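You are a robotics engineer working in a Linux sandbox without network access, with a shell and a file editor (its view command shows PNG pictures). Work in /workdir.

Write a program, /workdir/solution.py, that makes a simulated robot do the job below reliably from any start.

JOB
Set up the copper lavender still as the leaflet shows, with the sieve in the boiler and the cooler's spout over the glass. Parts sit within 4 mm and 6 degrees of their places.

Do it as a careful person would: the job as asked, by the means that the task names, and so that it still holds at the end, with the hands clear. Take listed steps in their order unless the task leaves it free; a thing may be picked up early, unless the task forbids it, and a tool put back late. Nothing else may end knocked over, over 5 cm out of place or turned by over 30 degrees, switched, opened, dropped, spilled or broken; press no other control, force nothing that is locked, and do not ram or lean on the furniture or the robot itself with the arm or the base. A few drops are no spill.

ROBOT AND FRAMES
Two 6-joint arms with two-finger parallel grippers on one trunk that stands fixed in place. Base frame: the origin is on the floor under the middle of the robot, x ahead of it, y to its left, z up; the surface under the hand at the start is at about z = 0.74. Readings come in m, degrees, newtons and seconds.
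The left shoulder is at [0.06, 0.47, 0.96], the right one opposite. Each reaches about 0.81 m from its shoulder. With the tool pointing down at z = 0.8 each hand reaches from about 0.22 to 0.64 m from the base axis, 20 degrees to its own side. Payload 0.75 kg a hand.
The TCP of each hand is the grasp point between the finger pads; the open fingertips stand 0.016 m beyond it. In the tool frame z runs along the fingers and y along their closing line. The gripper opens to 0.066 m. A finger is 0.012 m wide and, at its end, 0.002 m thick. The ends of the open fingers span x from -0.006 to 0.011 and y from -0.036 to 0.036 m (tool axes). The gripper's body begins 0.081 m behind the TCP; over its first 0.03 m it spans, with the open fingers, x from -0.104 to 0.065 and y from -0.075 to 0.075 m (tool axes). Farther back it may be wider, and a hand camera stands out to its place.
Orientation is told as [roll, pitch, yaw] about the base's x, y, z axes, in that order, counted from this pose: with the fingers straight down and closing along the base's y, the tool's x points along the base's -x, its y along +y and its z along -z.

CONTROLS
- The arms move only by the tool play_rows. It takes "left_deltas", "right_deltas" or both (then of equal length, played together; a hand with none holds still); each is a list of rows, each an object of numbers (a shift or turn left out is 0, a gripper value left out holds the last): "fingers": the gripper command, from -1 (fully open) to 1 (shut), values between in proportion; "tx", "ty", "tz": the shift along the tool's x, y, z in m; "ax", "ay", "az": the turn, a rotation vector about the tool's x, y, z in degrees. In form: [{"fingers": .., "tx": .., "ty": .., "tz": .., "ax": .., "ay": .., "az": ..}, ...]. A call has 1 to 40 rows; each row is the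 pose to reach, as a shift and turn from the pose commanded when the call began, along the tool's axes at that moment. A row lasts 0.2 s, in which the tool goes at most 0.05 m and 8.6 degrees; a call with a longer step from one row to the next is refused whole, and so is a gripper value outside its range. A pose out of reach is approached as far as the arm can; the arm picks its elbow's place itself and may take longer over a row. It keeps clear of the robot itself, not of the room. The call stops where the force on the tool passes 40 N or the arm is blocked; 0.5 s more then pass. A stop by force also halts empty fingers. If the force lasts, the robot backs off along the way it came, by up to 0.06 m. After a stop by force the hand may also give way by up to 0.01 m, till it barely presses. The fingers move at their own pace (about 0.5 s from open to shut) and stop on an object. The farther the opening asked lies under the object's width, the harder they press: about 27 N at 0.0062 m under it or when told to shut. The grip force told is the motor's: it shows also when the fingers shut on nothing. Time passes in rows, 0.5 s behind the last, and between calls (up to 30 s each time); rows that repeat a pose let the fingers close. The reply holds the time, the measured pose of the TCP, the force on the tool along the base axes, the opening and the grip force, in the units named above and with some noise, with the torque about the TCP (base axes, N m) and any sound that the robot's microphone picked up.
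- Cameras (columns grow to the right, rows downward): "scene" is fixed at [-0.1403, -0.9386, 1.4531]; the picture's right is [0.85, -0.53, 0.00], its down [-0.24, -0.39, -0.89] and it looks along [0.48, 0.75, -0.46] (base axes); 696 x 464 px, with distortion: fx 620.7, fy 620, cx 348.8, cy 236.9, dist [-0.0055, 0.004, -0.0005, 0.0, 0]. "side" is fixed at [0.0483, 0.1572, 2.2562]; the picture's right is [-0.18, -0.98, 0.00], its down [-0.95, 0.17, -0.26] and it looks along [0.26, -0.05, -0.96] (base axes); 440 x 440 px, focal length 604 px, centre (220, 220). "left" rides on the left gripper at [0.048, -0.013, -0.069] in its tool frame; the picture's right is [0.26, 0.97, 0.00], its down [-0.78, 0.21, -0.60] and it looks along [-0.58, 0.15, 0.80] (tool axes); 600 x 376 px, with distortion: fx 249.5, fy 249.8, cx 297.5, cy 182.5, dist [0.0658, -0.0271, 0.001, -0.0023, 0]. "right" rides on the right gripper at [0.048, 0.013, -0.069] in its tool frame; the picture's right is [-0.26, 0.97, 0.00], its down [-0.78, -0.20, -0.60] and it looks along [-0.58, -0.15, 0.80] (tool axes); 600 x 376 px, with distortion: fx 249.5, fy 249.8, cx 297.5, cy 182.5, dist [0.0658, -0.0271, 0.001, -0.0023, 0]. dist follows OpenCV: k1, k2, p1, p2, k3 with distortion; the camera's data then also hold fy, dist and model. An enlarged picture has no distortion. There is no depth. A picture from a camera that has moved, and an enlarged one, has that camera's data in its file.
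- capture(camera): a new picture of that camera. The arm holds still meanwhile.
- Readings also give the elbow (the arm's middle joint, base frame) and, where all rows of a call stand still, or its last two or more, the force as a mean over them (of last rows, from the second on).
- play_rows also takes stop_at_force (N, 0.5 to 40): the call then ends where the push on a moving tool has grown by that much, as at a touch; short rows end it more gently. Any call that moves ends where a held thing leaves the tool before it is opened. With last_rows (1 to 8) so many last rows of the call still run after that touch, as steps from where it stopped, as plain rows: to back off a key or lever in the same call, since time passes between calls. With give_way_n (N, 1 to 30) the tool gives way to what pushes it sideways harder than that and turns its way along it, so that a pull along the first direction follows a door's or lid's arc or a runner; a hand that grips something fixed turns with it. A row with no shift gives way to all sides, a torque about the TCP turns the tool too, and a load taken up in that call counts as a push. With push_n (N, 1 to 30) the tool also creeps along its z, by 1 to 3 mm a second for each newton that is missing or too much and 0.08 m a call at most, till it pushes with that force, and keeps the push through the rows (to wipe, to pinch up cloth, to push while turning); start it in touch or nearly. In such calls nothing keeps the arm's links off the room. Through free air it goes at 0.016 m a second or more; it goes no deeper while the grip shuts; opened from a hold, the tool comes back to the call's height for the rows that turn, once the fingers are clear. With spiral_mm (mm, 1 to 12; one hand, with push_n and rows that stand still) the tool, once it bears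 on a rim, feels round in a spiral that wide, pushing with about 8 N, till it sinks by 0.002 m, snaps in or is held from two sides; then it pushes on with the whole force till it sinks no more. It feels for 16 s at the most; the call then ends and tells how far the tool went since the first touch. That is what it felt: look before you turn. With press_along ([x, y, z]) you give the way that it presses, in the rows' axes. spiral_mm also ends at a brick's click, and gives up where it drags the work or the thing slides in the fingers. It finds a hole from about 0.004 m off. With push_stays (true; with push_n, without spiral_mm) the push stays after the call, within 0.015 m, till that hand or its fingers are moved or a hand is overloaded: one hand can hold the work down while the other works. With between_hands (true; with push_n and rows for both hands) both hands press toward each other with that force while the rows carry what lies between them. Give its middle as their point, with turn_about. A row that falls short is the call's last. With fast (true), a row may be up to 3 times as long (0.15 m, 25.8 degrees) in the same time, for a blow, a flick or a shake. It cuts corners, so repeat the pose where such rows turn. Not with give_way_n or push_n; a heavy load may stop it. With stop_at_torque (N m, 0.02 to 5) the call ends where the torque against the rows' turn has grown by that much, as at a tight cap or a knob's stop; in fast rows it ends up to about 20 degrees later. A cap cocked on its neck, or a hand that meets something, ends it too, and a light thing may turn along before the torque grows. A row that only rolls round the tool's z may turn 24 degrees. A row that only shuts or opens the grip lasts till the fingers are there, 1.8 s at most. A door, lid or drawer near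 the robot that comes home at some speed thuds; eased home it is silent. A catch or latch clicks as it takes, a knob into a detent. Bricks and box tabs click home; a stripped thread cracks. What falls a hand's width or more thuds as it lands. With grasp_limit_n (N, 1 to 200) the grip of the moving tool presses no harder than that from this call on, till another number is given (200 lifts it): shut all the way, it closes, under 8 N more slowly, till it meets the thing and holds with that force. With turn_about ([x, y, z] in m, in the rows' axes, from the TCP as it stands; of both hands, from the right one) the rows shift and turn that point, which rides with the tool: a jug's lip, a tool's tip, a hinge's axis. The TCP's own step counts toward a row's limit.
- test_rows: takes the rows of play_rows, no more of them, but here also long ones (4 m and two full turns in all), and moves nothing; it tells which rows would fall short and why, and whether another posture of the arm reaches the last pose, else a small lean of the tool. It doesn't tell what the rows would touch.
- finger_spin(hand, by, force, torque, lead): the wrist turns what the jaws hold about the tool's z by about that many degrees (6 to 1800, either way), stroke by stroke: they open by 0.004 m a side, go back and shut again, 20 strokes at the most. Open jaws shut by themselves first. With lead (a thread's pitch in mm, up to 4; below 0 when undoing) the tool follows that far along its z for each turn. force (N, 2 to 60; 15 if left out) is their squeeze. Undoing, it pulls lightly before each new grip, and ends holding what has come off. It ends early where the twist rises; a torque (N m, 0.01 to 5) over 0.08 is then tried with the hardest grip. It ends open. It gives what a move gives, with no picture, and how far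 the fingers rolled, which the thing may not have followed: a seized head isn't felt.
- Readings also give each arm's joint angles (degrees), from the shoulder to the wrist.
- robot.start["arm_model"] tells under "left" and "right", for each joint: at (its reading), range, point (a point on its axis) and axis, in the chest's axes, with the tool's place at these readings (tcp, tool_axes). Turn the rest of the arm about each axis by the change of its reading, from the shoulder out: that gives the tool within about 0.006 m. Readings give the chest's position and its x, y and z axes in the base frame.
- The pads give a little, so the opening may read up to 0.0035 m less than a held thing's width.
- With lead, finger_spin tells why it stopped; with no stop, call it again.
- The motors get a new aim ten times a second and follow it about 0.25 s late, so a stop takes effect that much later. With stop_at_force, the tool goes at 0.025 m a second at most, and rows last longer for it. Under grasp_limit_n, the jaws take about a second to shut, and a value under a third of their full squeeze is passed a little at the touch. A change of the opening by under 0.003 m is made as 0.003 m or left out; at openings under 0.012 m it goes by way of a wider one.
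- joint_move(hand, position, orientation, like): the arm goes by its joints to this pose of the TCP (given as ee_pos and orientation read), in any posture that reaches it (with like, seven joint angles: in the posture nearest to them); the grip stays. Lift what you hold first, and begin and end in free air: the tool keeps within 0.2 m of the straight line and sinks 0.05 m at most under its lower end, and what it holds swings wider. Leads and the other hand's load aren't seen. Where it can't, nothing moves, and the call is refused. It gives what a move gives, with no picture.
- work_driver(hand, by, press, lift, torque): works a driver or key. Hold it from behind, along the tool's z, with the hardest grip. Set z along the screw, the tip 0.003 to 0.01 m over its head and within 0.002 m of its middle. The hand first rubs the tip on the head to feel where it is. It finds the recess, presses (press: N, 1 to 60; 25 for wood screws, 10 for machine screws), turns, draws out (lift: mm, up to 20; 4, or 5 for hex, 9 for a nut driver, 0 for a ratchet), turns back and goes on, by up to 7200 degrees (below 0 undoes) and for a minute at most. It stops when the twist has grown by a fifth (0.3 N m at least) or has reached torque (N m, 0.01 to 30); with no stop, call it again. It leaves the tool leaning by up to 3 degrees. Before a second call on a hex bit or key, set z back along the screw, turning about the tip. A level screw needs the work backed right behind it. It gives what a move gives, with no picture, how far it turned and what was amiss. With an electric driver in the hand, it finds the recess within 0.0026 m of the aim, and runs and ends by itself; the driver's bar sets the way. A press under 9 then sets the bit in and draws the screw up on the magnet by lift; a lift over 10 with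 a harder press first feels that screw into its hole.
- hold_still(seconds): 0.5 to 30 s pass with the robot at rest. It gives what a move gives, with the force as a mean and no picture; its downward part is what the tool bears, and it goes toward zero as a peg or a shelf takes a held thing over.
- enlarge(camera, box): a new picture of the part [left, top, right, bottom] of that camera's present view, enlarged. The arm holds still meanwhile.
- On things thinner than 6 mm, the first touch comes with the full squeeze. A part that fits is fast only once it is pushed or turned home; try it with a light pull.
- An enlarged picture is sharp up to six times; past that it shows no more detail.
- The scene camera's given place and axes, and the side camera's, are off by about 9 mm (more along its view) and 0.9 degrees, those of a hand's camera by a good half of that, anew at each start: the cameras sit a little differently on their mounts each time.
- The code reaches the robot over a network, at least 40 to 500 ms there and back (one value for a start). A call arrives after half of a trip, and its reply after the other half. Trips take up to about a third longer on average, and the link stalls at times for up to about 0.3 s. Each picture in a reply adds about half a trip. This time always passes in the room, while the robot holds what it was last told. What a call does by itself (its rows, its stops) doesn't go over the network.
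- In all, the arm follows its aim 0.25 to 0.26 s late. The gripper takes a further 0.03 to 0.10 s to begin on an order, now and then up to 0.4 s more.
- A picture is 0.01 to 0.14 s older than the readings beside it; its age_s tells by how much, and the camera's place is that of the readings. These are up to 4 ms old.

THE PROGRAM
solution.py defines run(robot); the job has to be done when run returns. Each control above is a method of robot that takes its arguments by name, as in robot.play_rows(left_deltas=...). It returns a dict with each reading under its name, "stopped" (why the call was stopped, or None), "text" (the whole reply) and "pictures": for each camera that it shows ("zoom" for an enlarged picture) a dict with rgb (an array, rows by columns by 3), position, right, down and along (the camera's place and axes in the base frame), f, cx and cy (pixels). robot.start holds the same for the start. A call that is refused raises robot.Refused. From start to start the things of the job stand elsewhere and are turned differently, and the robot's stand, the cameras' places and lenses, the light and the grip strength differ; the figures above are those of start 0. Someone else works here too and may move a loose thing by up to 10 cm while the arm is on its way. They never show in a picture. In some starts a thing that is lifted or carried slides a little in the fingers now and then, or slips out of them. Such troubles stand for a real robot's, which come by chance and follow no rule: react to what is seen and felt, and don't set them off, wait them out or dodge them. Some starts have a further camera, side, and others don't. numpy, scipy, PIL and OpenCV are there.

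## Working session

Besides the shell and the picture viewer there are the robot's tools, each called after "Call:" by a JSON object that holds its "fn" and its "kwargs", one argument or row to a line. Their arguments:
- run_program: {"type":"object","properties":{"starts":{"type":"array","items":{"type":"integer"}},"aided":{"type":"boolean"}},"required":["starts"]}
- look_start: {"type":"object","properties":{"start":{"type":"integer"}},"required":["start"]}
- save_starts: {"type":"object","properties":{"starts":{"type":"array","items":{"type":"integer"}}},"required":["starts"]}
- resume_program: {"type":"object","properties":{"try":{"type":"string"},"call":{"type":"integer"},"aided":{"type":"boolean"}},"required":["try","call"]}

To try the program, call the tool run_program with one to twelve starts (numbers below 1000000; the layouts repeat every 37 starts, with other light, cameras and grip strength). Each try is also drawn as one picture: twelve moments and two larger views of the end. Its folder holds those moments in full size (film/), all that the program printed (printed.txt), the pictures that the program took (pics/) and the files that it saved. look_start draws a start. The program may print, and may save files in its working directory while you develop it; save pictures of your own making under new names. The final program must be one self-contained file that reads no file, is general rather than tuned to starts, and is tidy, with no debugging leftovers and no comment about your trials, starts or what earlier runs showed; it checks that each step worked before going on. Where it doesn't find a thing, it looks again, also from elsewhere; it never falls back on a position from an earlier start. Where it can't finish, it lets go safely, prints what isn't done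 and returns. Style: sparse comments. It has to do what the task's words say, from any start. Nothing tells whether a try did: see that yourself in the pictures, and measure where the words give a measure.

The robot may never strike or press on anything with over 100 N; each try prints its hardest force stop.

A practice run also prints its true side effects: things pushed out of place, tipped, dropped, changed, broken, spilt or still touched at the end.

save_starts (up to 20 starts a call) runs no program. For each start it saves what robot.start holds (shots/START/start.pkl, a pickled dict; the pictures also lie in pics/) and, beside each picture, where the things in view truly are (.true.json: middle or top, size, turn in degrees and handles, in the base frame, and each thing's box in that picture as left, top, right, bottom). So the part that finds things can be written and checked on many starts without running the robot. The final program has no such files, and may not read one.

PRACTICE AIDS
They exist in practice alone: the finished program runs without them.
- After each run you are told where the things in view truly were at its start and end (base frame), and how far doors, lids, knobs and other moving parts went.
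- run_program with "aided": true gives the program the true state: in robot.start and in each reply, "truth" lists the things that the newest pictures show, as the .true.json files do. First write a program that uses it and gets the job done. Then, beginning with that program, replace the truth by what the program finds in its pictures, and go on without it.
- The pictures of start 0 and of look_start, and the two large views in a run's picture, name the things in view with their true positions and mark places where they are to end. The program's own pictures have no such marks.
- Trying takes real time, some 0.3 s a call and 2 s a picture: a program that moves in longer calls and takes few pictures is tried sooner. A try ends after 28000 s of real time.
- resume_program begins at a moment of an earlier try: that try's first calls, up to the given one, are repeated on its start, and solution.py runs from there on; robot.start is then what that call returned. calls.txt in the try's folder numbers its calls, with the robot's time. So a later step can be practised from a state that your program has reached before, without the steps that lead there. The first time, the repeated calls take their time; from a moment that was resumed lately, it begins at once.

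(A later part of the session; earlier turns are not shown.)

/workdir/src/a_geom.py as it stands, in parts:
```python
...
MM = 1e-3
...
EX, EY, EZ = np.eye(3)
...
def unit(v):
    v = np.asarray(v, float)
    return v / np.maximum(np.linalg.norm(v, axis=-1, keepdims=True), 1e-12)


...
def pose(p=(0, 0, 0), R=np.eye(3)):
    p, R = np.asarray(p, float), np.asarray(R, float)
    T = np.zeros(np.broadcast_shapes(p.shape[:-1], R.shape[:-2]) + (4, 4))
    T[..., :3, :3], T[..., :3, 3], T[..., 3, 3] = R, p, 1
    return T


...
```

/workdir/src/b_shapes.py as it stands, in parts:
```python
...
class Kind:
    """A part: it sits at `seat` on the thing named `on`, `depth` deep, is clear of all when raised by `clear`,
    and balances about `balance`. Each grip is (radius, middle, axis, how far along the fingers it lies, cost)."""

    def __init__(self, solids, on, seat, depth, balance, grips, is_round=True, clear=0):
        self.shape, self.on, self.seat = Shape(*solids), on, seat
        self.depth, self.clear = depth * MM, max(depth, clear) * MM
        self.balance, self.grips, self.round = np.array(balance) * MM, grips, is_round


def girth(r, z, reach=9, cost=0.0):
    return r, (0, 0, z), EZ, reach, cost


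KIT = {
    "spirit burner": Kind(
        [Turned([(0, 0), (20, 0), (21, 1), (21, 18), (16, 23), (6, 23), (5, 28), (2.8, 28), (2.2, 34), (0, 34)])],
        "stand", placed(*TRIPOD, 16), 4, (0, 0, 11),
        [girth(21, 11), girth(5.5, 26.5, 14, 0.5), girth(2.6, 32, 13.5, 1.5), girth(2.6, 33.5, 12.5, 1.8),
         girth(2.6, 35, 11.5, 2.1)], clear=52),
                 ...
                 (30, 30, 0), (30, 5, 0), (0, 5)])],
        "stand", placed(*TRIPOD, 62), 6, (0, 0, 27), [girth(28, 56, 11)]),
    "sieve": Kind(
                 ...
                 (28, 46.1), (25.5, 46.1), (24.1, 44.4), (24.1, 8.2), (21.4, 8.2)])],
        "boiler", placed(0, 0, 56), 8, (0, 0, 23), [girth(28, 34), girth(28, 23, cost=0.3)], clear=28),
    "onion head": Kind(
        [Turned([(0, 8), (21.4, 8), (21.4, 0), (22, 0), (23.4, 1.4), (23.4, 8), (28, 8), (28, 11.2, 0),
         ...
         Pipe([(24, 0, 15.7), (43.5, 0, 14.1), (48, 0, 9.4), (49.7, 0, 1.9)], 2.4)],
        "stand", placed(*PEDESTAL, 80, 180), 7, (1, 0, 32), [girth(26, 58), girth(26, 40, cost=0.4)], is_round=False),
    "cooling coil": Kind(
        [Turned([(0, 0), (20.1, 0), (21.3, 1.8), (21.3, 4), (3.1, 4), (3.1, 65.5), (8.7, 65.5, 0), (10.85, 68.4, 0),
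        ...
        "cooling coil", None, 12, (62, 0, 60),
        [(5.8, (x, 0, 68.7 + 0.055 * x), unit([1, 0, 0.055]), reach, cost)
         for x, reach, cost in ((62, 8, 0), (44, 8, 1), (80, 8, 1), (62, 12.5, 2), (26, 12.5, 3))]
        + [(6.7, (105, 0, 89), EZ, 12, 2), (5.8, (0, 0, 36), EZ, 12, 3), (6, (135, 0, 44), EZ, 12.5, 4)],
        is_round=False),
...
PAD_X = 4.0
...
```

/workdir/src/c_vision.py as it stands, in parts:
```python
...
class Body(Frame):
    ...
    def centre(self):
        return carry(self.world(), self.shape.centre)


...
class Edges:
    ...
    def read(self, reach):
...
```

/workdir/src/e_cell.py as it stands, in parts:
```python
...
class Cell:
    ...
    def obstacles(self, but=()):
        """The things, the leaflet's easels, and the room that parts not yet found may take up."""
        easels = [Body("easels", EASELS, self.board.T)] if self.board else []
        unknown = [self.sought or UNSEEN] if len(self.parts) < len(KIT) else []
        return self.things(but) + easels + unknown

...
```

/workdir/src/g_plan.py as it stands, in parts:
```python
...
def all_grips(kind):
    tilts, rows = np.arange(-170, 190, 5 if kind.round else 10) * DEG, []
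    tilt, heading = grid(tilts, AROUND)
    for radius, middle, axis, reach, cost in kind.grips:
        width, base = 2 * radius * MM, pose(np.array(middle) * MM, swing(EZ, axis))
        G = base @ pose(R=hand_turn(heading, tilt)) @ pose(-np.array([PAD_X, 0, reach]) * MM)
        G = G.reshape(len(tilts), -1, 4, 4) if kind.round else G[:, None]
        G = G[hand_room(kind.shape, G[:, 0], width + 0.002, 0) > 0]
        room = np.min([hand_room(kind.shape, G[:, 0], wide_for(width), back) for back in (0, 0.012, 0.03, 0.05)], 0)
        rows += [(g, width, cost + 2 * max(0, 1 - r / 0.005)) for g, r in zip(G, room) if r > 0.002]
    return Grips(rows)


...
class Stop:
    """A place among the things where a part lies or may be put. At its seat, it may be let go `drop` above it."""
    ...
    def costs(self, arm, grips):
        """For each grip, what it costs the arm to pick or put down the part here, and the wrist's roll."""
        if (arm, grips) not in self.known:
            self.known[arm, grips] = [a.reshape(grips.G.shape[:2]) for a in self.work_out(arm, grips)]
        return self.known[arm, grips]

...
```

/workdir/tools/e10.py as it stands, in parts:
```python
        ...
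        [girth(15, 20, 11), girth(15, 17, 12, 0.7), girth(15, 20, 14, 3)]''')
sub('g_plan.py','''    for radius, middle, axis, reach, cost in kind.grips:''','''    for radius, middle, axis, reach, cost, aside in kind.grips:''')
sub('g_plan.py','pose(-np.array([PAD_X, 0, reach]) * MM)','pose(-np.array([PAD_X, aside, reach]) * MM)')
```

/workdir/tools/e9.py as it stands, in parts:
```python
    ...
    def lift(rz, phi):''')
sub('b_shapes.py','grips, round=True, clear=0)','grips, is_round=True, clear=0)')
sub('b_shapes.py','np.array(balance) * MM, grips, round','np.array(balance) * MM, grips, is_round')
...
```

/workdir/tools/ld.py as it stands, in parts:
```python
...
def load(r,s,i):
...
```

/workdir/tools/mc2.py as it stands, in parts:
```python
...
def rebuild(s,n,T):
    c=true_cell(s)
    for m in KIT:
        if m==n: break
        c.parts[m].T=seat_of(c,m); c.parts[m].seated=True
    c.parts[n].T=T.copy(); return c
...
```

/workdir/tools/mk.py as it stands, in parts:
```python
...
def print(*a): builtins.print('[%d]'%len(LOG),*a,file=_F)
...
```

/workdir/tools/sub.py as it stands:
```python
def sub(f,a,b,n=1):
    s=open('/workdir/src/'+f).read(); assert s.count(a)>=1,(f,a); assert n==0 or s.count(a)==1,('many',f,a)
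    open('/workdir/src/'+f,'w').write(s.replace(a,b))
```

```bash
cd /workdir; ls runs/025_start418 tools/states; diff -rq src bak/src_024; cat /tmp/mc_a.txt | cut -c1-150 | head -90
```

```text
runs/025_start418:
calls.txt
dbg.txt
film
film.png
log.pkl
pics
printed.txt
solution.py

tools/states:
25_418_105.pkl
25_418_147.pkl
25_418_185.pkl
25_418_224.pkl
25_418_261.pkl
25_418_300.pkl
25_418_336.pkl
25_418_358.pkl
25_418_399.pkl
25_418_450.pkl
25_418_479.pkl
25_418_543.pkl
25_418_587.pkl
25_418_631.pkl
25_418_651.pkl
25_418_660.pkl
25_418_81.pkl
ok   spirit burner 0 start 24 [0.53 0.08 0.78] rel [-0.03  0.1 ] axis [-0.5 -0.4 -0.8] [23.5  9.8] 13s
ok   collecting glass 1 start 29 [ 0.4  -0.06  0.78] rel [-0.16 -0.04] axis [ 0.  0. -1.] [7.9 0.7] 10s
ok   boiler 2 start 1 [0.67 0.14 0.79] rel [0.11 0.21] axis [-0.8 -0.3 -0.4] [3.2] 0s
ok   sieve 3 start 30 [0.45 0.08 0.77] rel [-0.11  0.1 ] axis [0. 0. 1.] [0.5] 1s
FAIL column 4 start 29 [0.7  0.01 0.78] rel [0.14 0.03] axis [-0.8  0.6  0. ] pick inf, with nothing around inf 20s
ok   onion head 5 start 10 [0.49 0.27 0.78] rel [-0.07  0.29] axis [0. 0. 1.] [1.2] 1s
ok   cooler 6 start 31 [ 0.61 -0.14  0.79] rel [ 0.05 -0.12] axis [-0.5  0.9  0. ] [10.2] 13s
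ok   cooling coil 7 start 32 [ 0.62 -0.32  0.76] rel [ 0.06 -0.4 ] axis [ 0.8  0.6 -0. ] [9.8 2.5] 15s
FAIL swan neck 8 start 3 [ 0.59 -0.19  0.78] rel [ 0.03 -0.07] axis [ 0.7  0.7 -0. ] pick 9.1, with nothing around 0.9 15s
ok   thermometer 9 start 3 [ 0.41 -0.1   0.77] rel [-0.15  0.02] axis [-0.9 -0.5 -0. ] [1.9] 1s
ok   spirit burner 10 start 6 [0.41 0.04 0.77] rel [-0.15  0.06] axis [ 0.9  0.5 -0. ] [14.2] 5s
ok   collecting glass 11 start 12 [ 0.45 -0.1   0.78] rel [-0.11 -0.13] axis [0. 0. 1.] [0.3] 1s
ok   boiler 12 start 35 [0.71 0.24 0.78] rel [0.1  0.31] axis [0. 0. 1.] [2.7] 0s
ok   sieve 13 start 14 [0.45 0.23 0.77] rel [-0.11  0.25] axis [0. 0. 1.] [0.7] 1s
ok   column 14 start 6 [0.49 0.14 0.78] rel [-0.07  0.16] axis [-0. -0. -1.] [8.4 0.8] 10s
ok   onion head 15 start 3 [0.53 0.19 0.78] rel [-0.03  0.31] axis [0. 0. 1.] [4.2] 0s
ok   cooler 16 start 7 [ 0.66 -0.18  0.77] rel [ 0.1  -0.16] axis [-0.3  1.   0. ] [12.4  1.4] 16s
ok   cooling coil 17 start 18 [ 0.69 -0.25  0.77] rel [ 0.08 -0.18] axis [ 0.4  0.9 -0. ] [13.4  2.2] 29s
ok   swan neck 18 start 34 [ 0.69 -0.34  0.76] rel [ 0.08 -0.22] axis [ 0.4 -0.9 -0. ] [18.] 4s
FAIL thermometer 19 start 34 [ 0.58 -0.1   0.78] rel [-0.03  0.02] axis [ 0.4 -0.6  0.7] pick inf, with nothing around 0.2 25s
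ok   spirit burner 20 start 35 [0.46 0.01 0.77] rel [-0.15  0.08] axis [0. 0. 1.] [16.] 1s
ok   collecting glass 21 start 26 [ 0.37 -0.1   0.76] rel [-0.19 -0.08] axis [0. 0. 1.] [0.2] 1s
ok   boiler 22 start 31 [0.57 0.25 0.78] rel [0.01 0.27] axis [0. 0. 1.] [0.5] 0s
ok   sieve 23 start 19 [0.43 0.07 0.77] rel [-0.13  0.09] axis [ 0.4 -0.8 -0.5] [11.9  1. ] 14s
ok   column 24 start 20 [0.69 0.1  0.78] rel [0.13 0.17] axis [0. 0. 1.] [4.5] 0s
ok   onion head 25 start 28 [0.6  0.28 0.78] rel [0.04 0.3 ] axis [-0.3  0.8 -0.5] [4.5] 0s
ok   cooler 26 start 15 [ 0.53 -0.3   0.77] rel [-0.03 -0.18] axis [-1. -0.  0.] [4.5] 0s
ok   cooling coil 27 start 12 [ 0.59 -0.2   0.8 ] rel [ 0.03 -0.23] axis [0. 0. 1.] [1.] 1s
FAIL swan neck 28 start 28 [ 0.63 -0.19  0.76] rel [ 0.07 -0.17] axis [-0.7  0.7 -0. ] pick 16.9, with nothing around 10.9 14s
ok   thermometer 29 start 20 [ 0.41 -0.17  0.76] rel [-0.15 -0.1 ] axis [-0.3 -0.6  0.7] [3.5] 1s
ok   spirit burner 30 start 35 [0.57 0.09 0.77] rel [-0.04  0.16] axis [ 1.  -0.1 -0. ] [25.1 16.2] 16s
ok   collecting glass 31 start 11 [ 0.42 -0.24  0.77] rel [-0.14 -0.22] axis [-0.8  0.6 -0. ] [2.2] 1s
ok   boiler 32 start 23 [0.64 0.3  0.78] rel [0.08 0.32] axis [0. 0. 1.] [0.4] 0s
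ok   sieve 33 start 3 [ 0.44 -0.02  0.76] rel [-0.12  0.1 ] axis [ 0.5 -0.7 -0.5] [11.3  0.8] 14s
ok   column 34 start 4 [0.67 0.13 0.78] rel [0.11 0.15] axis [-0.9 -0.5  0. ] [4.9] 0s
ok   onion head 35 start 2 [0.53 0.28 0.78] rel [-0.03  0.3 ] axis [0. 0. 1.] [1.2] 1s
ok   cooler 36 start 8 [ 0.66 -0.21  0.77] rel [ 0.1  -0.19] axis [0.6 0.8 0. ] [9.6 0.9] 16s
ok   cooling coil 37 start 22 [ 0.55 -0.17  0.8 ] rel [-0.01 -0.2 ] axis [0. 0. 1.] [0.9] 1s
ok   swan neck 38 start 31 [ 0.57 -0.3   0.76] rel [ 0.01 -0.28] axis [ 0.6  0.8 -0. ] [29.7  4.1] 5s
ok   thermometer 39 start 11 [ 0.42 -0.16  0.77] rel [-0.14 -0.14] axis [1. 0. 0.] [1.6] 1s
ok   spirit burner 40 start 14 [0.41 0.12 0.77] rel [-0.15  0.14] axis [-0.8 -0.6 -0. ] [10.4] 2s
ok   collecting glass 41 start 14 [ 0.44 -0.12  0.77] rel [-0.12 -0.1 ] axis [ 0.2 -1.  -0. ] [1.7] 1s
FAIL boiler 42 start 35 [0.73 0.12 0.79] rel [0.12 0.19] axis [ 0.2  0.9 -0.4] pick inf, with nothing around inf 5s
ok   sieve 43 start 3 [ 0.51 -0.02  0.78] rel [-0.05  0.1 ] axis [0. 0. 1.] [0.5] 1s
ok   column 44 start 11 [0.55 0.16 0.78] rel [-0.01  0.18] axis [0. 0. 1.] [0.7] 1s
ok   onion head 45 start 20 [0.47 0.22 0.78] rel [-0.09  0.29] axis [ 0.6  0.6 -0.5] [5.] 0s
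FAIL cooler 46 start 33 [ 0.68 -0.03  0.79] rel [ 0.12 -0.06] axis [0. 0. 1.] pick inf, with nothing around 4.7 26s
FAIL cooling coil 47 start 36 [ 0.67 -0.23  0.77] rel [ 0.11 -0.01] axis [-0.5  0.9 -0. ] pick inf, with nothing around 4.4 30s
ok   swan neck 48 start 12 [ 0.63 -0.24  0.76] rel [ 0.07 -0.27] axis [-0.3  0.9 -0. ] [35.2 10.1] 13s
FAIL thermometer 49 start 29 [0.53 0.02 0.78] rel [-0.03  0.04] axis [ 0.6  0.8 -0. ] pick inf, with nothing around 0.3 27s
ok   spirit burner 50 start 3 [ 0.42 -0.01  0.77] rel [-0.14  0.11] axis [ 0.3  0.5 -0.8] [21.  10.8] 12s
ok   collecting glass 51 start 23 [ 0.49 -0.05  0.79] rel [-0.07 -0.03] axis [0. 0. 1.] [0.2] 1s
FAIL boiler 52 start 7 [0.52 0.15 0.79] rel [-0.04  0.17] axis [ 0.6  0.7 -0.4] pick inf, with nothing around 0.7 5s
ok   sieve 53 start 3 [ 0.5  -0.15  0.78] rel [-0.06 -0.03] axis [ 0.4  0.8 -0.5] [12.7  0.8] 16s
FAIL column 54 start 22 [0.62 0.04 0.79] rel [0.06 0.01] axis [0. 0. 1.] pick inf, with nothing around 1.1 11s
ok   onion head 55 start 2 [0.49 0.23 0.78] rel [-0.07  0.25] axis [-0.2 -0.8 -0.5] [4.8] 0s
ok   cooler 56 start 32 [ 0.61 -0.05  0.79] rel [ 0.05 -0.13] axis [-0.2 -1.   0. ] [9.5 1.3] 11s
ok   cooling coil 57 start 6 [ 0.46 -0.25  0.77] rel [-0.1  -0.23] axis [ 0.7 -0.7 -0. ] [3.9] 1s
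ok   swan neck 58 start 15 [ 0.49 -0.3   0.76] rel [-0.07 -0.18] axis [-0.3  0.9 -0. ] [16.8] 6s
ok   thermometer 59 start 23 [ 0.51 -0.02  0.78] rel [-0.05 -0.  ] axis [-0.3 -1.   0. ] [6.7] 1s
ok   spirit burner 60 start 30 [0.44 0.05 0.77] rel [-0.12  0.07] axis [0. 0. 1.] [6.6] 2s
ok   collecting glass 61 start 15 [ 0.5  -0.28  0.78] rel [-0.06 -0.16] axis [0. 0. 1.] [0.2] 1s
ok   boiler 62 start 16 [0.62 0.14 0.79] rel [0.06 0.26] axis [-0.6  0.7 -0.4] [4.6] 0s
FAIL sieve 63 start 24 [0.63 0.01 0.78] rel [0.07 0.03] axis [0. 0. 1.] pick inf, with nothing around 2.9 18s
FAIL column 64 start 16 [ 0.63 -0.12  0.79] rel [ 0.07 -0.  ] axis [-0. -0. -1.] pick inf, with nothing around 0.6 27s
ok   onion head 65 start 8 [0.51 0.03 0.8 ] rel [-0.05  0.05] axis [0. 0. 1.] [1.6] 1s
ok   cooler 66 start 25 [ 0.69 -0.18  0.77] rel [ 0.13 -0.16] axis [0.1 1.  0. ] [21.9  8.4  0.5] 32s
ok   cooling coil 67 start 15 [ 0.62 -0.14  0.82] rel [ 0.06 -0.02] axis [0. 0. 1.] [3.7] 1s
ok   swan neck 68 start 4 [ 0.62 -0.15  0.78] rel [ 0.06 -0.13] axis [-0.  1. -0.] [50.7 26.7  4.1] 19s
ok   thermometer 69 start 1 [ 0.46 -0.2   0.76] rel [-0.1  -0.13] axis [-0.3  0.6  0.7] [7.8] 5s
ok   spirit burner 70 start 14 [0.52 0.06 0.78] rel [-0.04  0.08] axis [0. 0. 1.] [6.8] 2s
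ok   collecting glass 71 start 14 [ 0.44 -0.26  0.77] rel [-0.12 -0.24] axis [ 0.9 -0.5  0. ] [10.   0.8] 15s
ok   boiler 72 start 36 [0.68 0.11 0.78] rel [0.12 0.33] axis [0. 0. 1.] [8.2 0.2] 2s
ok   sieve 73 start 18 [0.55 0.15 0.76] rel [-0.06  0.22] axis [-0.8 -0.4 -0.5] [9.6] 3s
ok   column 74 start 14 [0.61 0.22 0.78] rel [0.05 0.24] axis [0. 0. 1.] [0.7] 0s
ok   onion head 75 start 1 [0.61 0.1  0.78] rel [0.05 0.17] axis [-0.6 -0.6 -0.5] [6.3] 0s
ok   cooler 76 start 2 [ 0.65 -0.2   0.79] rel [ 0.09 -0.18] axis [0. 0. 1.] [0.6] 0s
ok   cooling coil 77 start 26 [ 0.66 -0.23  0.8 ] rel [ 0.1  -0.21] axis [0. 0. 1.] [0.8] 0s
```

```bash
cd /workdir; python - <<'E'
import glob
for d in sorted(sum([glob.glob('/workdir/runs/%s_start*'%a) for a in '012 013 014 015 016 017 018 019 020 022 023 025'.split()],[])):
    try: lines=open(d+'/dbg.txt').read().split('\n')
    except: continue
    for j,l in enumerate(lines):
        if 'left the tool' in l or 'slipped out' in l:
            name=[x for x in lines[:j] if '=====' in x and 'twist' not in x][-1].split('===== ')[1].rsplit(' ',1)[0].replace('aside','').strip()
            was=[x for x in lines[:j] if 'found '+name in x][-1]
            nxt=[x for x in lines[j:] if 'found '+name in x or 'misfit '+name in x][:1]
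            st=[x for x in lines if 'right stand [' in x][-1].split('stand')[1][:16]
            pl=[x for x in lines[j:] if 'plan '+name in x or 'no grip' in x][:1]
            print(d[-12:].replace('start',''),name,st,'|',nxt[0].split(name)[1][5:42] if nxt else None,'|',pl[0].split(name)[1][:60] if pl else None)
E
```

```text
s/012_5 cooling coil  [ 0.553 -0.013  |  [ 0.546 -0.203  0.799] tilt 0 0.5758 |   right seat cost 0.8 width 22 tilts 50o 50o drop 0.0 [76. 6
s/012_8 onion head  [ 0.556 -0.04   |  [0.546 0.223 0.782] tilt 0  |   left seat cost 0.9 width 22 tilts 45o 45o drop 0.0 [ 71. -
/015_11 spirit burner  [ 0.582 -0.03   |  [0.403 0.175 0.764] tilt 23 [-0.4  0 |   left seat cost 10.8 width 5 tilts 30o 30o drop 0.003 [122.
/015_11 spirit burner  [ 0.582 -0.03   | None | None
/015_16 cooling coil  [ 0.56  -0.127  |  [ 0.589 -0.562  0.76 ] tilt 95 [-0.  |   right seat cost 2.9 width 22 tilts 46o 45u drop 0.0 [80. 4
s/015_2 column  [ 0.575 -0.034  | None | None
s/015_3 spirit burner  [ 0.563 -0.111  |  [ 0.495 -0.017  0.785] tilt 0 [-0.   |   right seat cost 5.8 width 5 tilts 25u 25u drop 0.0 [ 66. -
s/015_3 spirit burner  [ 0.563 -0.111  |  [ 0.499 -0.019  0.785] tilt 0 [0. 0. |   right seat cost 5.8 width 5 tilts 25u 25u drop 0.0 [65.  2
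/015_34 column  [ 0.618 -0.087  |  [0.562 0.101 0.775] tilt 0 [0. 0. 1. |   left set down [ 0.38 -0.01  0.74] tilt 0 cost 7.5 width 56
/015_34 onion head  [ 0.618 -0.087  |  [0.514 0.24  0.782] tilt 0 [0. 0. 1. |   left seat cost 6.8 width 22 tilts 80u 80u drop 0.0 [ 93. 1
s/016_1 cooling coil  [ 0.573 -0.069  |  [0.717 0.036 0.774] tilt 71 [-0.8  0 |  to its place
s/016_2 cooling coil  [ 0.576 -0.033  |  [ 0.57  -0.211  0.799] tilt 0 [0. 0. |   right seat cost 0.8 width 22 tilts 45o 45o drop 0.0 [71. 7
s/016_2 thermometer  [ 0.576 -0.033  |  [ 0.357 -0.164  0.75 ] tilt 48 [0.7  |   right seat cost 1.6 width 30 tilts 7u 55u drop 0.0 [108.  
s/017_1 cooling coil  [ 0.57  -0.072  |  [ 0.701 -0.252  0.774] tilt 91 [ 0.2 |   right seat cost 10.0 width 22 tilts 24o 90u drop 0.0 [56. 
s/017_1 swan neck  [ 0.57  -0.072  |  [ 0.63  -0.47   0.748] tilt 101 [ 0. |   right set down [ 0.55 -0.36  0.75] tilt 0 cost 27.1 width 
/017_21 spirit burner  [ 0.572 -0.033  |  [ 0.444 -0.157  0.769] tilt 0 [ 0. - |   left seat cost 12.4 width 5 tilts 40u 40u drop 0.009 [ 43.
/018_29 cooling coil  [0.569 0.01  0. |  [ 0.509 -0.188  0.775] tilt 90 [-0.9 |   right seat cost 2.7 width 22 tilts 20u 70o drop 0.0 [108. 
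/018_35 column  [ 0.61  -0.065  |  [0.643 0.111 0.775] tilt 0 [0. 0. 1. |   left seat cost 3.4 width 56 tilts 55u 55u drop 0.0 [ 66. -
/018_35 onion head  [ 0.61  -0.065  |  [0.595 0.22  0.782] tilt 0 [0. 0. 1. |   left seat cost 4.3 width 22 tilts 60o 60o drop 0.0 [ 73. -
/018_53 spirit burner  [ 0.563 -0.126  |  [0.411 0.032 0.773] tilt 90 [0.1 1.  |   left seat cost 15.4 width 5 tilts 40u 50o drop 0.019 [ 91.
/018_53 onion head  [ 0.563 -0.126  |  [0.453 0.233 0.776] tilt 17 [-0.   0 |   left seat cost 4.1 width 22 tilts 45u 60u drop 0.0 [  86. 
/018_73 spirit burner  [ 0.562 -0.207  |  [ 0.343 -0.153  0.757] tilt 0 [-0. - |   right seat cost 2.4 width 5 tilts 10u 10u drop 0.0 [111.  
/018_73 collecting glass  [ 0.562 -0.207  |  [ 0.354 -0.355  0.758] tilt 91 [-0.9 |   right seat cost 6.8 width 36 tilts 19o 75u drop 0.0 [145. 
/018_73 boiler  [ 0.562 -0.207  |  [0.501 0.065 0.791] tilt 116 [-0.7   |   left set down [ 0.32 -0.1   0.74] tilt 0 cost 8.9 width 56
019_101 boiler  [ 0.556 -0.091  |  [0.604 0.096 0.784] tilt 0 [-0. -0.  |   left seat cost 0.9 width 56 tilts 45o 45o drop 0.0 [  69. 
019_107 column  [0.574 0.038 0. |  [0.646 0.225 0.775] tilt 0 [0. 0. 1. |   left seat cost 0.5 width 56 tilts 30u 30u drop 0.0 [62. -2
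019_107 onion head  [0.574 0.038 0. |  [0.562 0.229 0.782] tilt 0 [0. 0. 1. |   left seat cost 0.5 width 22 tilts 30u 30u drop 0.0 [91.  9
019_107 cooling coil  [0.574 0.038 0. |  [ 0.563 -0.164  0.774] tilt 91 [-0.3 |   right seat cost 5.4 width 22 tilts 22u 75o drop 0.0 [ 95. 
020_217 cooling coil  [0.561 0.081 0. |  [ 0.509 -0.327  0.759] tilt 88 [ 0.5 |   right seat cost 2.5 width 22 tilts 40o 50u drop 0.0 [79. 3
020_225 spirit burner  [ 0.563 -0.112  |  [ 0.525 -0.031  0.785] tilt 0 [-0. - |   right seat cost 8.6 width 5 tilts 30u 30u drop 0.0 [45. 70
020_225 spirit burner  [ 0.563 -0.112  |  [ 0.437 -0.032  0.767] tilt 142 [-0. |   right set down [ 0.53 -0.51  0.76] tilt 90 cost 17.6 width
020_225 collecting glass  [ 0.563 -0.112  |  [ 0.404 -0.143  0.776] tilt 0 [-0.   |   right seat cost 0.2 width 36 tilts 5u 5u drop 0.0 [93. 19.
020_225 swan neck  [ 0.563 -0.112  |  [ 0.617 -0.482  0.754] tilt 80 [0.1  |   right set down [ 0.55 -0.4   0.75] tilt 0 cost 24.0 width 
020_229 column  [ 0.563 -0.018  |  [0.581 0.058 0.8  ] tilt 19 [-0.3  0 |  to its place
022_268 cooling coil  [0.561 0.096 0. |  [ 0.517 -0.248  0.769] tilt 91 [ 0.4 |   right seat cost 2.4 width 22 tilts 48o 50u drop 0.0 [97. 1
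022_268 cooling coil  [0.561 0.096 0. |  [ 0.228 -0.492  0.761] tilt 91 [ 0.5 |   right seat cost 3.4 width 22 tilts 41o 50u drop 0.0 [130. 
022_279 sieve  [ 0.557 -0.084  |  [0.341 0.195 0.752] tilt 119 [-0.9 - |   left set down [0.33 0.07 0.76] tilt 90 cost 11.6 width 46 
022_293 cooler  [ 0.618 -0.09   |  [ 0.677 -0.259  0.788] tilt 0 [0. 0. |   right seat cost 0.6 width 52 tilts 20u 20u drop 0.0 [53. 3
022_293 swan neck  [ 0.618 -0.09   |  [ 0.765 -0.313  0.787] tilt 138 [ 0. |  to its place
023_293 spirit burner  [ 0.621 -0.084  |  [0.499 0.13  0.769] tilt 0 [-0. -0.  |   right seat cost 14.9 width 5 tilts 45o 45o drop 0.015 [ 47
023_293 spirit burner  [ 0.621 -0.084  |  [0.51  0.143 0.769] tilt 0 [0. 0. 1. |   left set down [0.38 0.07 0.74] tilt 0 cost 17.3 width 11 t
023_293 spirit burner  [ 0.621 -0.084  |  [0.499 0.047 0.767] tilt 142 [-0.5   |   left set down [0.38 0.09 0.76] tilt 90 cost 19.6 width 42 
023_302 spirit burner  [ 0.555 -0.035  |  [0.348 0.007 0.757] tilt 0 [-0. -0.  |   left seat cost 7.0 width 5 tilts 30u 30u drop 0.0 [96. 56.
023_302 collecting glass  [ 0.555 -0.035  |  [ 0.44  -0.146  0.768] tilt 91 [-0.6 |   right seat cost 3.8 width 36 tilts 31o 60u drop 0.0 [ 65. 
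023_302 swan neck  [ 0.555 -0.035  |  [ 0.561 -0.42   0.751] tilt 83 [0.6  |   right set down [ 0.52 -0.32  0.75] tilt 0 cost 20.8 width 
023_303 column  [ 0.565 -0.017  |  [0.61  0.161 0.775] tilt 0 [0. 0. 1. |   left seat cost 0.7 width 56 tilts 35u 35u drop 0.0 [80.  2
023_320 spirit burner  [ 0.572 -0.018  |  [0.41  0.125 0.769] tilt 0 [0. 0. 1. |   left seat cost 7.3 width 5 tilts 30u 30u drop 0.0 [108. -7
025_410 spirit burner  [ 0.562 -0.114  |  [ 0.585 -0.066  0.783] tilt 137 [ 0. |  to its place
025_412 onion head  [ 0.553 -0.014  |  [0.539 0.265 0.782] tilt 0 [ 0. -0.  |   left seat cost 1.2 width 22 tilts 50o 50o drop 0.0 [ 76. -
025_418 spirit burner  [ 0.585 -0.025  |  [0.448 0.149 0.769] tilt 0 [-0.  0.  |   left seat cost 7.4 width 5 tilts 30u 30u drop 0.0 [110. -6
025_418 cooler  [ 0.585 -0.025  |  [ 0.601 -0.303  0.78 ] tilt 90 [ 0.6 |  to its place
025_418 cooler  [ 0.585 -0.025  |  [ 0.475 -0.508  0.776] tilt 0 [0. 0. |   right seat cost 0.8 width 52 tilts 60u 60u drop 0.0 [  81.
```

```bash
cd /workdir/tools; export OMP_NUM_THREADS=1 OPENBLAS_NUM_THREADS=1; cat sub.py; python - <<'E'
from sub import sub
sub('b_shapes.py','''    and balances about `balance`. Each grip is (radius, middle, axis, how far along the fingers it lies, cost)."""''','''    and balances about `balance`. Each grip is (radius, middle, axis, how far along the fingers it lies,
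    how far off the axis, cost)."""''')
sub('b_shapes.py','''    return r, (0, 0, z), EZ, reach, cost
''','''    return r, (0, 0, z), EZ, reach, 0, cost


def wall(inner, outer, z):
    return [((outer - inner) / 2, (0, 0, z), EZ, 11, side * (outer + inner) / 2, 7) for side in (-1, 1)]
''')
sub('b_shapes.py','''(0, 0, 27), [girth(28, 56, 11)]),''','''(0, 0, 27), [girth(28, 56, 11)] + wall(24.1, 28, 59)),''')
sub('b_shapes.py','''(0, 0, 23), [girth(28, 34), girth(28, 23, cost=0.3)], clear=28),''','''(0, 0, 23),
        [girth(28, 34), girth(28, 23, cost=0.3)] + wall(24.1, 28, 40), clear=28),''')
sub('b_shapes.py','''(1, 0, 32), [girth(26, 58), girth(26, 40, cost=0.4)], is_round=False),''','''(1, 0, 32),
        [girth(26, 58), girth(26, 40, cost=0.4)] + wall(22.6, 26.6, 66), is_round=False),''')
sub('b_shapes.py','''unit([1, 0, 0.055]), reach, cost)''','''unit([1, 0, 0.055]), reach, 0, cost)''')
sub('b_shapes.py','''        + [(6.7, (105, 0, 89), EZ, 12, 2), (5.8, (0, 0, 36), EZ, 12, 3), (6, (135, 0, 44), EZ, 12.5, 4)],''','''        + [(r, (x, 0, z), EZ, reach, 0, cost)
           for r, x, z, reach, cost in ((6.7, 105, 89, 12, 2), (6.7, 105, 90, 14.5, 3), (5.8, 0, 36, 12, 3),
                                        (5.8, 0, 44, 14.5, 4), (6, 135, 44, 12.5, 4))],''')
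sub('g_plan.py','''    for radius, middle, axis, reach, cost in kind.grips:''','''    for radius, middle, axis, reach, aside, cost in kind.grips:''')
sub('g_plan.py','''pose(-np.array([PAD_X, 0, reach]) * MM)''','''pose(-np.array([PAD_X, aside, reach]) * MM)''')
E
cat > o8.py <<'E'
from mc import *
for n,k in KIT.items():
    t=time.time(); g=all_grips(k); print(n,g.G.shape,collections.Counter((g.width/MM).round(1).tolist()),'%.1fs'%(time.time()-t))
E
python o8.py; python mc2.py 0 1 4 8 28 42 46 52 54 64 38 48 68 18 58 2>&1 | cut -c1-170
```

```text
def sub(f,a,b,n=1):
    s=open('/workdir/src/'+f).read(); assert s.count(a)>=1,(f,a); assert n==0 or s.count(a)==1,('many',f,a)
    open('/workdir/src/'+f,'w').write(s.replace(a,b))
spirit burner (132, 36, 4, 4) Counter({42.0: 72, 5.2: 52, 11.0: 8}) 0.0s
collecting glass (144, 36, 4, 4) Counter({36.0: 144}) 0.0s
boiler (56, 36, 4, 4) Counter({56.0: 38, 3.9: 18}) 0.1s
sieve (168, 36, 4, 4) Counter({13.0: 96, 45.8: 72}) 0.0s
column (158, 36, 4, 4) Counter({56.0: 144, 3.9: 14}) 0.0s
onion head (110, 36, 4, 4) Counter({62.0: 72, 22.0: 38}) 0.0s
cooler (2534, 1, 4, 4) Counter({52.0: 2318, 4.0: 216}) 0.4s
cooling coil (246, 36, 4, 4) Counter({42.6: 144, 22.0: 102}) 0.2s
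swan neck (7006, 1, 4, 4) Counter({11.6: 5308, 13.4: 1248, 12.0: 450}) 2.4s
thermometer (216, 36, 4, 4) Counter({30.0: 216}) 0.0s
FAIL column 4 start 29 [0.7  0.01 0.78] rel [0.14 0.03] axis [-0.8  0.6  0. ] pick inf, with nothing around inf 22s
FAIL swan neck 8 start 3 [ 0.59 -0.19  0.78] rel [ 0.03 -0.07] axis [ 0.7  0.7 -0. ] pick 9.1, with nothing around 0.9 20s
ok   swan neck 18 start 34 [ 0.69 -0.34  0.76] rel [ 0.08 -0.22] axis [ 0.4 -0.9 -0. ] [18.] 6s
ok   swan neck 28 start 28 [ 0.63 -0.19  0.76] rel [ 0.07 -0.17] axis [-0.7  0.7 -0. ] [18.9] 7s
ok   swan neck 38 start 31 [ 0.57 -0.3   0.76] rel [ 0.01 -0.28] axis [ 0.6  0.8 -0. ] [28.1  4.1] 7s
FAIL boiler 42 start 35 [0.73 0.12 0.79] rel [0.12 0.19] axis [ 0.2  0.9 -0.4] pick inf, with nothing around inf 6s
FAIL cooler 46 start 33 [ 0.68 -0.03  0.79] rel [ 0.12 -0.06] axis [0. 0. 1.] pick inf, with nothing around 4.7 32s
ok   swan neck 48 start 12 [ 0.63 -0.24  0.76] rel [ 0.07 -0.27] axis [-0.3  0.9 -0. ] [35.2 10.1] 17s
FAIL boiler 52 start 7 [0.52 0.15 0.79] rel [-0.04  0.17] axis [ 0.6  0.7 -0.4] pick inf, with nothing around 0.7 6s
FAIL column 54 start 22 [0.62 0.04 0.79] rel [0.06 0.01] axis [0. 0. 1.] pick inf, with nothing around 1.1 12s
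ok   swan neck 58 start 15 [ 0.49 -0.3   0.76] rel [-0.07 -0.18] axis [-0.3  0.9 -0. ] [14.8] 7s
FAIL column 64 start 16 [ 0.63 -0.12  0.79] rel [ 0.07 -0.  ] axis [-0. -0. -1.] pick inf, with nothing around 0.6 26s
ok   swan neck 68 start 4 [ 0.62 -0.15  0.78] rel [ 0.06 -0.13] axis [-0.  1. -0.] [48.  24.4  4.1] 23s
```

```bash
cd /workdir/tools; export OMP_NUM_THREADS=1 OPENBLAS_NUM_THREADS=1; cat > mc3.py <<'E'
"""quick: pick cost only"""
from mc2 import *
def least(c,p,things,keep):
    st=Stop(c,p,p.T,things); g=all_grips(p.kind); m=keep(g.width)
    return min((st.costs(a,g)[0].min(1)+g.cost)[m].min() for a in c.arms)
out=[]
for i,(s,n,T) in enumerate(pickle.load(open(F,'rb'))):
    c=rebuild(s,n,T); p=c.parts[n]; ob=c.obstacles([p])
    a=least(c,p,ob,lambda w:w>0.0045)
    if np.isfinite(a): continue
    al=lambda w:w>0
    print(i,n,p.centre().round(2),'rel',(p.centre()-c.stand.T[:3,3]).round(2)[:2],T[:3,2].round(1),'wall %.0f'%least(c,p,ob,al),'no seated %.0f'%least(c,p,[b for b in ob if not getattr(b,'seated',0)],al),'no loose %.0f'%least(c,p,[b for b in ob if getattr(b,'seated',1)],al),'no parts %.0f'%least(c,p,[b for b in ob if b.name not in KIT],al),'board only %.0f'%least(c,p,[c.board],al),flush=True)
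E
time python mc3.py
```

```text
4 column [0.7  0.01 0.78] rel [0.14 0.03] [-0.8  0.6  0. ] wall inf no seated inf no loose inf no parts inf board only inf
19 thermometer [ 0.58 -0.1   0.78] rel [-0.03  0.02] [ 0.4 -0.6  0.7] wall inf no seated inf no loose inf no parts inf board only 0
42 boiler [0.73 0.12 0.79] rel [0.12 0.19] [ 0.2  0.9 -0.4] wall inf no seated inf no loose inf no parts inf board only inf
46 cooler [ 0.68 -0.03  0.79] rel [ 0.12 -0.06] [0. 0. 1.] wall inf no seated inf no loose inf no parts inf board only 5
47 cooling coil [ 0.67 -0.23  0.77] rel [ 0.11 -0.01] [-0.5  0.9 -0. ] wall inf no seated inf no loose inf no parts inf board only 4
49 thermometer [0.53 0.02 0.78] rel [-0.03  0.04] [ 0.6  0.8 -0. ] wall inf no seated inf no loose inf no parts inf board only 0
52 boiler [0.52 0.15 0.79] rel [-0.04  0.17] [ 0.6  0.7 -0.4] wall inf no seated inf no loose 1 no parts 1 board only 1
54 column [0.62 0.04 0.79] rel [0.06 0.01] [0. 0. 1.] wall inf no seated 7 no loose inf no parts 7 board only 1
63 sieve [0.63 0.01 0.78] rel [0.07 0.03] [0. 0. 1.] wall inf no seated inf no loose inf no parts inf board only 3
64 column [ 0.63 -0.12  0.79] rel [ 0.07 -0.  ] [-0. -0. -1.] wall inf no seated 9 no loose inf no parts 9 board only 1
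79 thermometer [ 0.74 -0.18  0.76] rel [ 0.13 -0.11] [-0.6 -0.3  0.7] wall inf no seated inf no loose inf no parts inf board only 6
84 column [ 0.66 -0.06  0.78] rel [0.1  0.16] [0. 0. 1.] wall inf no seated inf no loose inf no parts inf board only 3
99 thermometer [ 0.59 -0.03  0.78] rel [ 0.03 -0.01] [-0.6  0.3  0.7] wall inf no seated inf no loose inf no parts inf board only 1
112 boiler [0.69 0.25 0.79] rel [0.13 0.27] [ 0.7 -0.6 -0.4] wall inf no seated inf no loose inf no parts inf board only inf
122 boiler [0.67 0.06 0.79] rel [0.11 0.13] [-0.5 -0.8 -0.4] wall inf no seated inf no loose inf no parts inf board only inf
125 onion head [0.62 0.01 0.8 ] rel [0.06 0.03] [0. 0. 1.] wall inf no seated 4 no loose inf no parts 4 board only 2
126 cooler [ 0.68 -0.11  0.79] rel [ 0.12 -0.09] [0. 0. 1.] wall inf no seated inf no loose inf no parts inf board only 1
129 thermometer [0.7  0.06 0.76] rel [0.14 0.08] [-0.4  0.6  0.7] wall inf no seated inf no loose inf no parts inf board only inf
137 cooling coil [ 0.68 -0.11  0.79] rel [ 0.07 -0.04] [-0.8  0.6 -0. ] wall inf no seated inf no loose inf no parts inf board only 3
144 column [0.7  0.04 0.78] rel [0.14 0.06] [0. 0. 1.] wall inf no seated inf no loose inf no parts inf board only inf
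146 cooler [ 0.6  -0.18  0.77] rel [ 0.04 -0.21] [-0.6  0.8  0. ] wall inf no seated inf no loose 1 no parts 1 board only 1
147 cooling coil [ 0.68 -0.11  0.79] rel [ 0.07 -0.04] [-0.3 -1.  -0. ] wall inf no seated inf no loose inf no parts inf board only 2
158 swan neck [ 0.67 -0.35  0.76] rel [ 0.11 -0.13] [-1. -0. -0.] wall inf no seated 10 no loose inf no parts 10 board only 8
166 cooler [ 0.67 -0.27  0.78] rel [ 0.06 -0.2 ] [ 0.7 -0.7  0. ] wall inf no seated inf no loose 2 no parts 2 board only 2
171 collecting glass [ 0.56 -0.13  0.79] rel [ 0.   -0.11] [-0.6  0.8  0. ] wall inf no seated inf no loose inf no parts inf board only 0
187 cooling coil [ 0.62 -0.05  0.79] rel [ 0.06 -0.03] [ 1.   0.2 -0. ] wall inf no seated inf no loose inf no parts inf board only 2
189 thermometer [ 0.51 -0.16  0.78] rel [-0.05 -0.04] [-1.  0. -0.] wall inf no seated 1 no loose inf no parts 1 board only 0
198 swan neck [ 0.59 -0.03  0.78] rel [ 0.03 -0.01] [-0.7 -0.7 -0. ] wall inf no seated inf no loose inf no parts inf board only 3
202 boiler [0.46 0.18 0.78] rel [-0.1  0.2] [-0. -0. -1.] wall inf no seated inf no loose inf no parts inf board only inf
206 cooler [ 0.68 -0.11  0.77] rel [ 0.12 -0.09] [-1.  -0.2  0. ] wall inf no seated inf no loose inf no parts inf board only 2
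212 boiler [0.68 0.13 0.79] rel [0.12 0.15] [ 0.8 -0.4 -0.4] wall inf no seated inf no loose inf no parts inf board only inf
223 sieve [0.66 0.08 0.76] rel [0.1 0.1] [ 0.4  0.8 -0.5] wall inf no seated inf no loose inf no parts inf board only inf
226 cooler [ 0.63 -0.21  0.77] rel [ 0.07 -0.19] [ 0.6 -0.8  0. ] wall inf no seated inf no loose 1 no parts 1 board only 1
237 cooling coil [ 0.62 -0.07  0.82] rel [ 0.06 -0.05] [0. 0. 1.] wall inf no seated 1 no loose inf no parts 1 board only 1
249 thermometer [ 0.56 -0.08  0.78] rel [ 0.   -0.06] [-0.7 -0.2  0.7] wall inf no seated 5 no loose inf no parts 5 board only 0
252 boiler [0.64 0.24 0.78] rel [0.08 0.26] [ 0. -0. -1.] wall inf no seated inf no loose inf no parts inf board only inf
254 column [ 0.64 -0.12  0.79] rel [0.03 0.  ] [0. 0. 1.] wall inf no seated inf no loose 9 no parts 9 board only 0
259 thermometer [ 0.53 -0.09  0.78] rel [-0.03  0.03] [0.6 0.8 0. ] wall inf no seated inf no loose inf no parts inf board only 0
262 boiler [0.64 0.14 0.78] rel [0.08 0.16] [ 0.  0. -1.] wall inf no seated inf no loose inf no parts inf board only inf
266 cooler [ 0.63 -0.04  0.79] rel [ 0.07 -0.07] [0.3 1.  0. ] wall inf no seated inf no loose inf no parts inf board only 2
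274 column [0.75 0.21 0.78] rel [0.14 0.28] [-0.6 -0.8  0. ] wall inf no seated inf no loose inf no parts inf board only inf
284 column [ 0.74 -0.03  0.78] rel [0.13 0.09] [-0. -0. -1.] wall inf no seated inf no loose inf no parts inf board only inf
292 boiler [0.59 0.27 0.79] rel [0.03 0.29] [-0.6 -0.6 -0.4] wall inf no seated inf no loose 1 no parts 1 board only 1
299 thermometer [ 0.62 -0.07  0.78] rel [ 0.06 -0.05] [0.4 0.6 0.7] wall inf no seated inf no loose inf no parts inf board only 1
real	1m49.398s
user	1m48.175s
sys	0m1.107s
```

```bash
cd /workdir/tools; export OMP_NUM_THREADS=1 OPENBLAS_NUM_THREADS=1; cp ../bak/src_024/b_shapes.py ../bak/src_024/g_plan.py ../src/; sed -n 1,120p ../src/a_geom.py; cat build.py
```

```text
"""Sets up the copper lavender still in the leaflet's order.

Models of the kit are fitted to the edges in the hand cameras' pictures. That finds the parts and also corrects
the arms' readings. Each part is then picked, checked in the fingers, lowered into its seat and checked there.
"""
import collections
import contextlib
import functools
import math

import cv2
import numpy as np
from scipy.spatial import ConvexHull, cKDTree
from scipy.spatial.transform import Rotation

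MM = 1e-3
DEG = math.pi / 180
EX, EY, EZ = np.eye(3)
AROUND = np.arange(0, 360, 10) * DEG


# ---------------------------------------------------------------- poses

def unit(v):
    v = np.asarray(v, float)
    return v / np.maximum(np.linalg.norm(v, axis=-1, keepdims=True), 1e-12)


def norm(v):
    return np.linalg.norm(v, axis=-1)


def turn(v):
    return Rotation.from_rotvec(v).as_matrix()


def turn_of(R):
    return Rotation.from_matrix(R[..., :3, :3]).as_rotvec()


def pose(p=(0, 0, 0), R=np.eye(3)):
    p, R = np.asarray(p, float), np.asarray(R, float)
    T = np.zeros(np.broadcast_shapes(p.shape[:-1], R.shape[:-2]) + (4, 4))
    T[..., :3, :3], T[..., :3, 3], T[..., 3, 3] = R, p, 1
    return T


def inverse(T):
    Rt = np.swapaxes(T[..., :3, :3], -1, -2)
    return pose(-(Rt @ T[..., :3, 3:])[..., 0], Rt)


def carry(T, P):
    """Points P moved by the pose (or each of the poses) T."""
    P = np.asarray(P, float)
    if P.ndim == 1:
        return T[..., :3, :3] @ P + T[..., :3, 3]
    return P @ np.swapaxes(T[..., :3, :3], -1, -2) + T[..., None, :3, 3]


def shifted(T, v):
    return pose(v) @ T


def nudged(T, d, pivot=np.zeros(3)):
    """T shifted by d[:3] and turned by d[3:] about its own point `pivot`."""
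    R = turn(d[3:]) @ T[:3, :3]
    return pose(carry(T, pivot) + d[:3] - R @ pivot, R)


def difference(A, B, pivot=np.zeros(3)):
    """The nudge that takes B to A."""
    return np.r_[carry(A, pivot) - carry(B, pivot), turn_of(A[:3, :3] @ B[:3, :3].T)]


def swing(a, b):
    """The smallest rotation that takes direction a to direction b."""
    c = np.cross(a, b)
    if norm(c) < 1e-9 and a @ b < 0:
        return turn(math.pi * unit(np.cross(a, EX if abs(a[0]) < 0.9 else EY)))
    return turn(unit(c) * math.atan2(norm(c), a @ b))


def angle(a, b):
    return np.arctan2(norm(np.cross(a, b)), (a * b).sum(-1))


def about(axis, a):
    a = np.asarray(a, float)
    i, j = (axis + 1) % 3, (axis + 2) % 3
    R = np.zeros(a.shape + (3, 3))
    R[..., axis, axis] = 1
    R[..., i, i] = R[..., j, j] = np.cos(a)
    R[..., j, i], R[..., i, j] = np.sin(a), -np.sin(a)
    return R


def grid(*axes):
    """Every combination of the values, as one flat array for each axis."""
    return [g.ravel() for g in np.meshgrid(*axes, indexing="ij")]


# ---------------------------------------------------------------- solids
# outline() gives edge points, their tangents and outward normals, and which of them
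# are outer contours; blocks() tells which sight lines are cut; pieces() gives convex
# clouds of points that together cover the solid.

class Turned:
    """A solid of revolution. Profile in mm, anticlockwise; a third entry 0 marks a blended corner."""

    def __init__(self, profile, at=(0, 0, 0), step=1.5):
        self.at, self.drawn = np.array(at) * MM, True
        self.a = a = np.array([p[:2] for p in profile], float) * MM
        self.e = e = np.roll(a, -1, 0) - a
        self.n = n = unit(np.c_[e[:, 1], -e[:, 0]])
        self.centre = self.at + EZ * (a[:, 1].max() + a[:, 1].min()) / 2
        self.radius = norm(a - [0, self.centre[2] - self.at[2]]).max()
        rings, walls = [], []
        for i, p in enumerate(profile):
            if p[0] > 0:
import glob,types,sys
def source(skip=()):
    return '\n\n'.join(open(f).read() for f in sorted(glob.glob('/workdir/src/*.py')) if not any(k in f for k in skip))
def load():
    m=types.ModuleType('S'); sys.modules['S']=m
    for f in sorted(glob.glob('/workdir/src/*.py')): exec(compile(open(f).read(),f,'exec'),m.__dict__)
    return m
```

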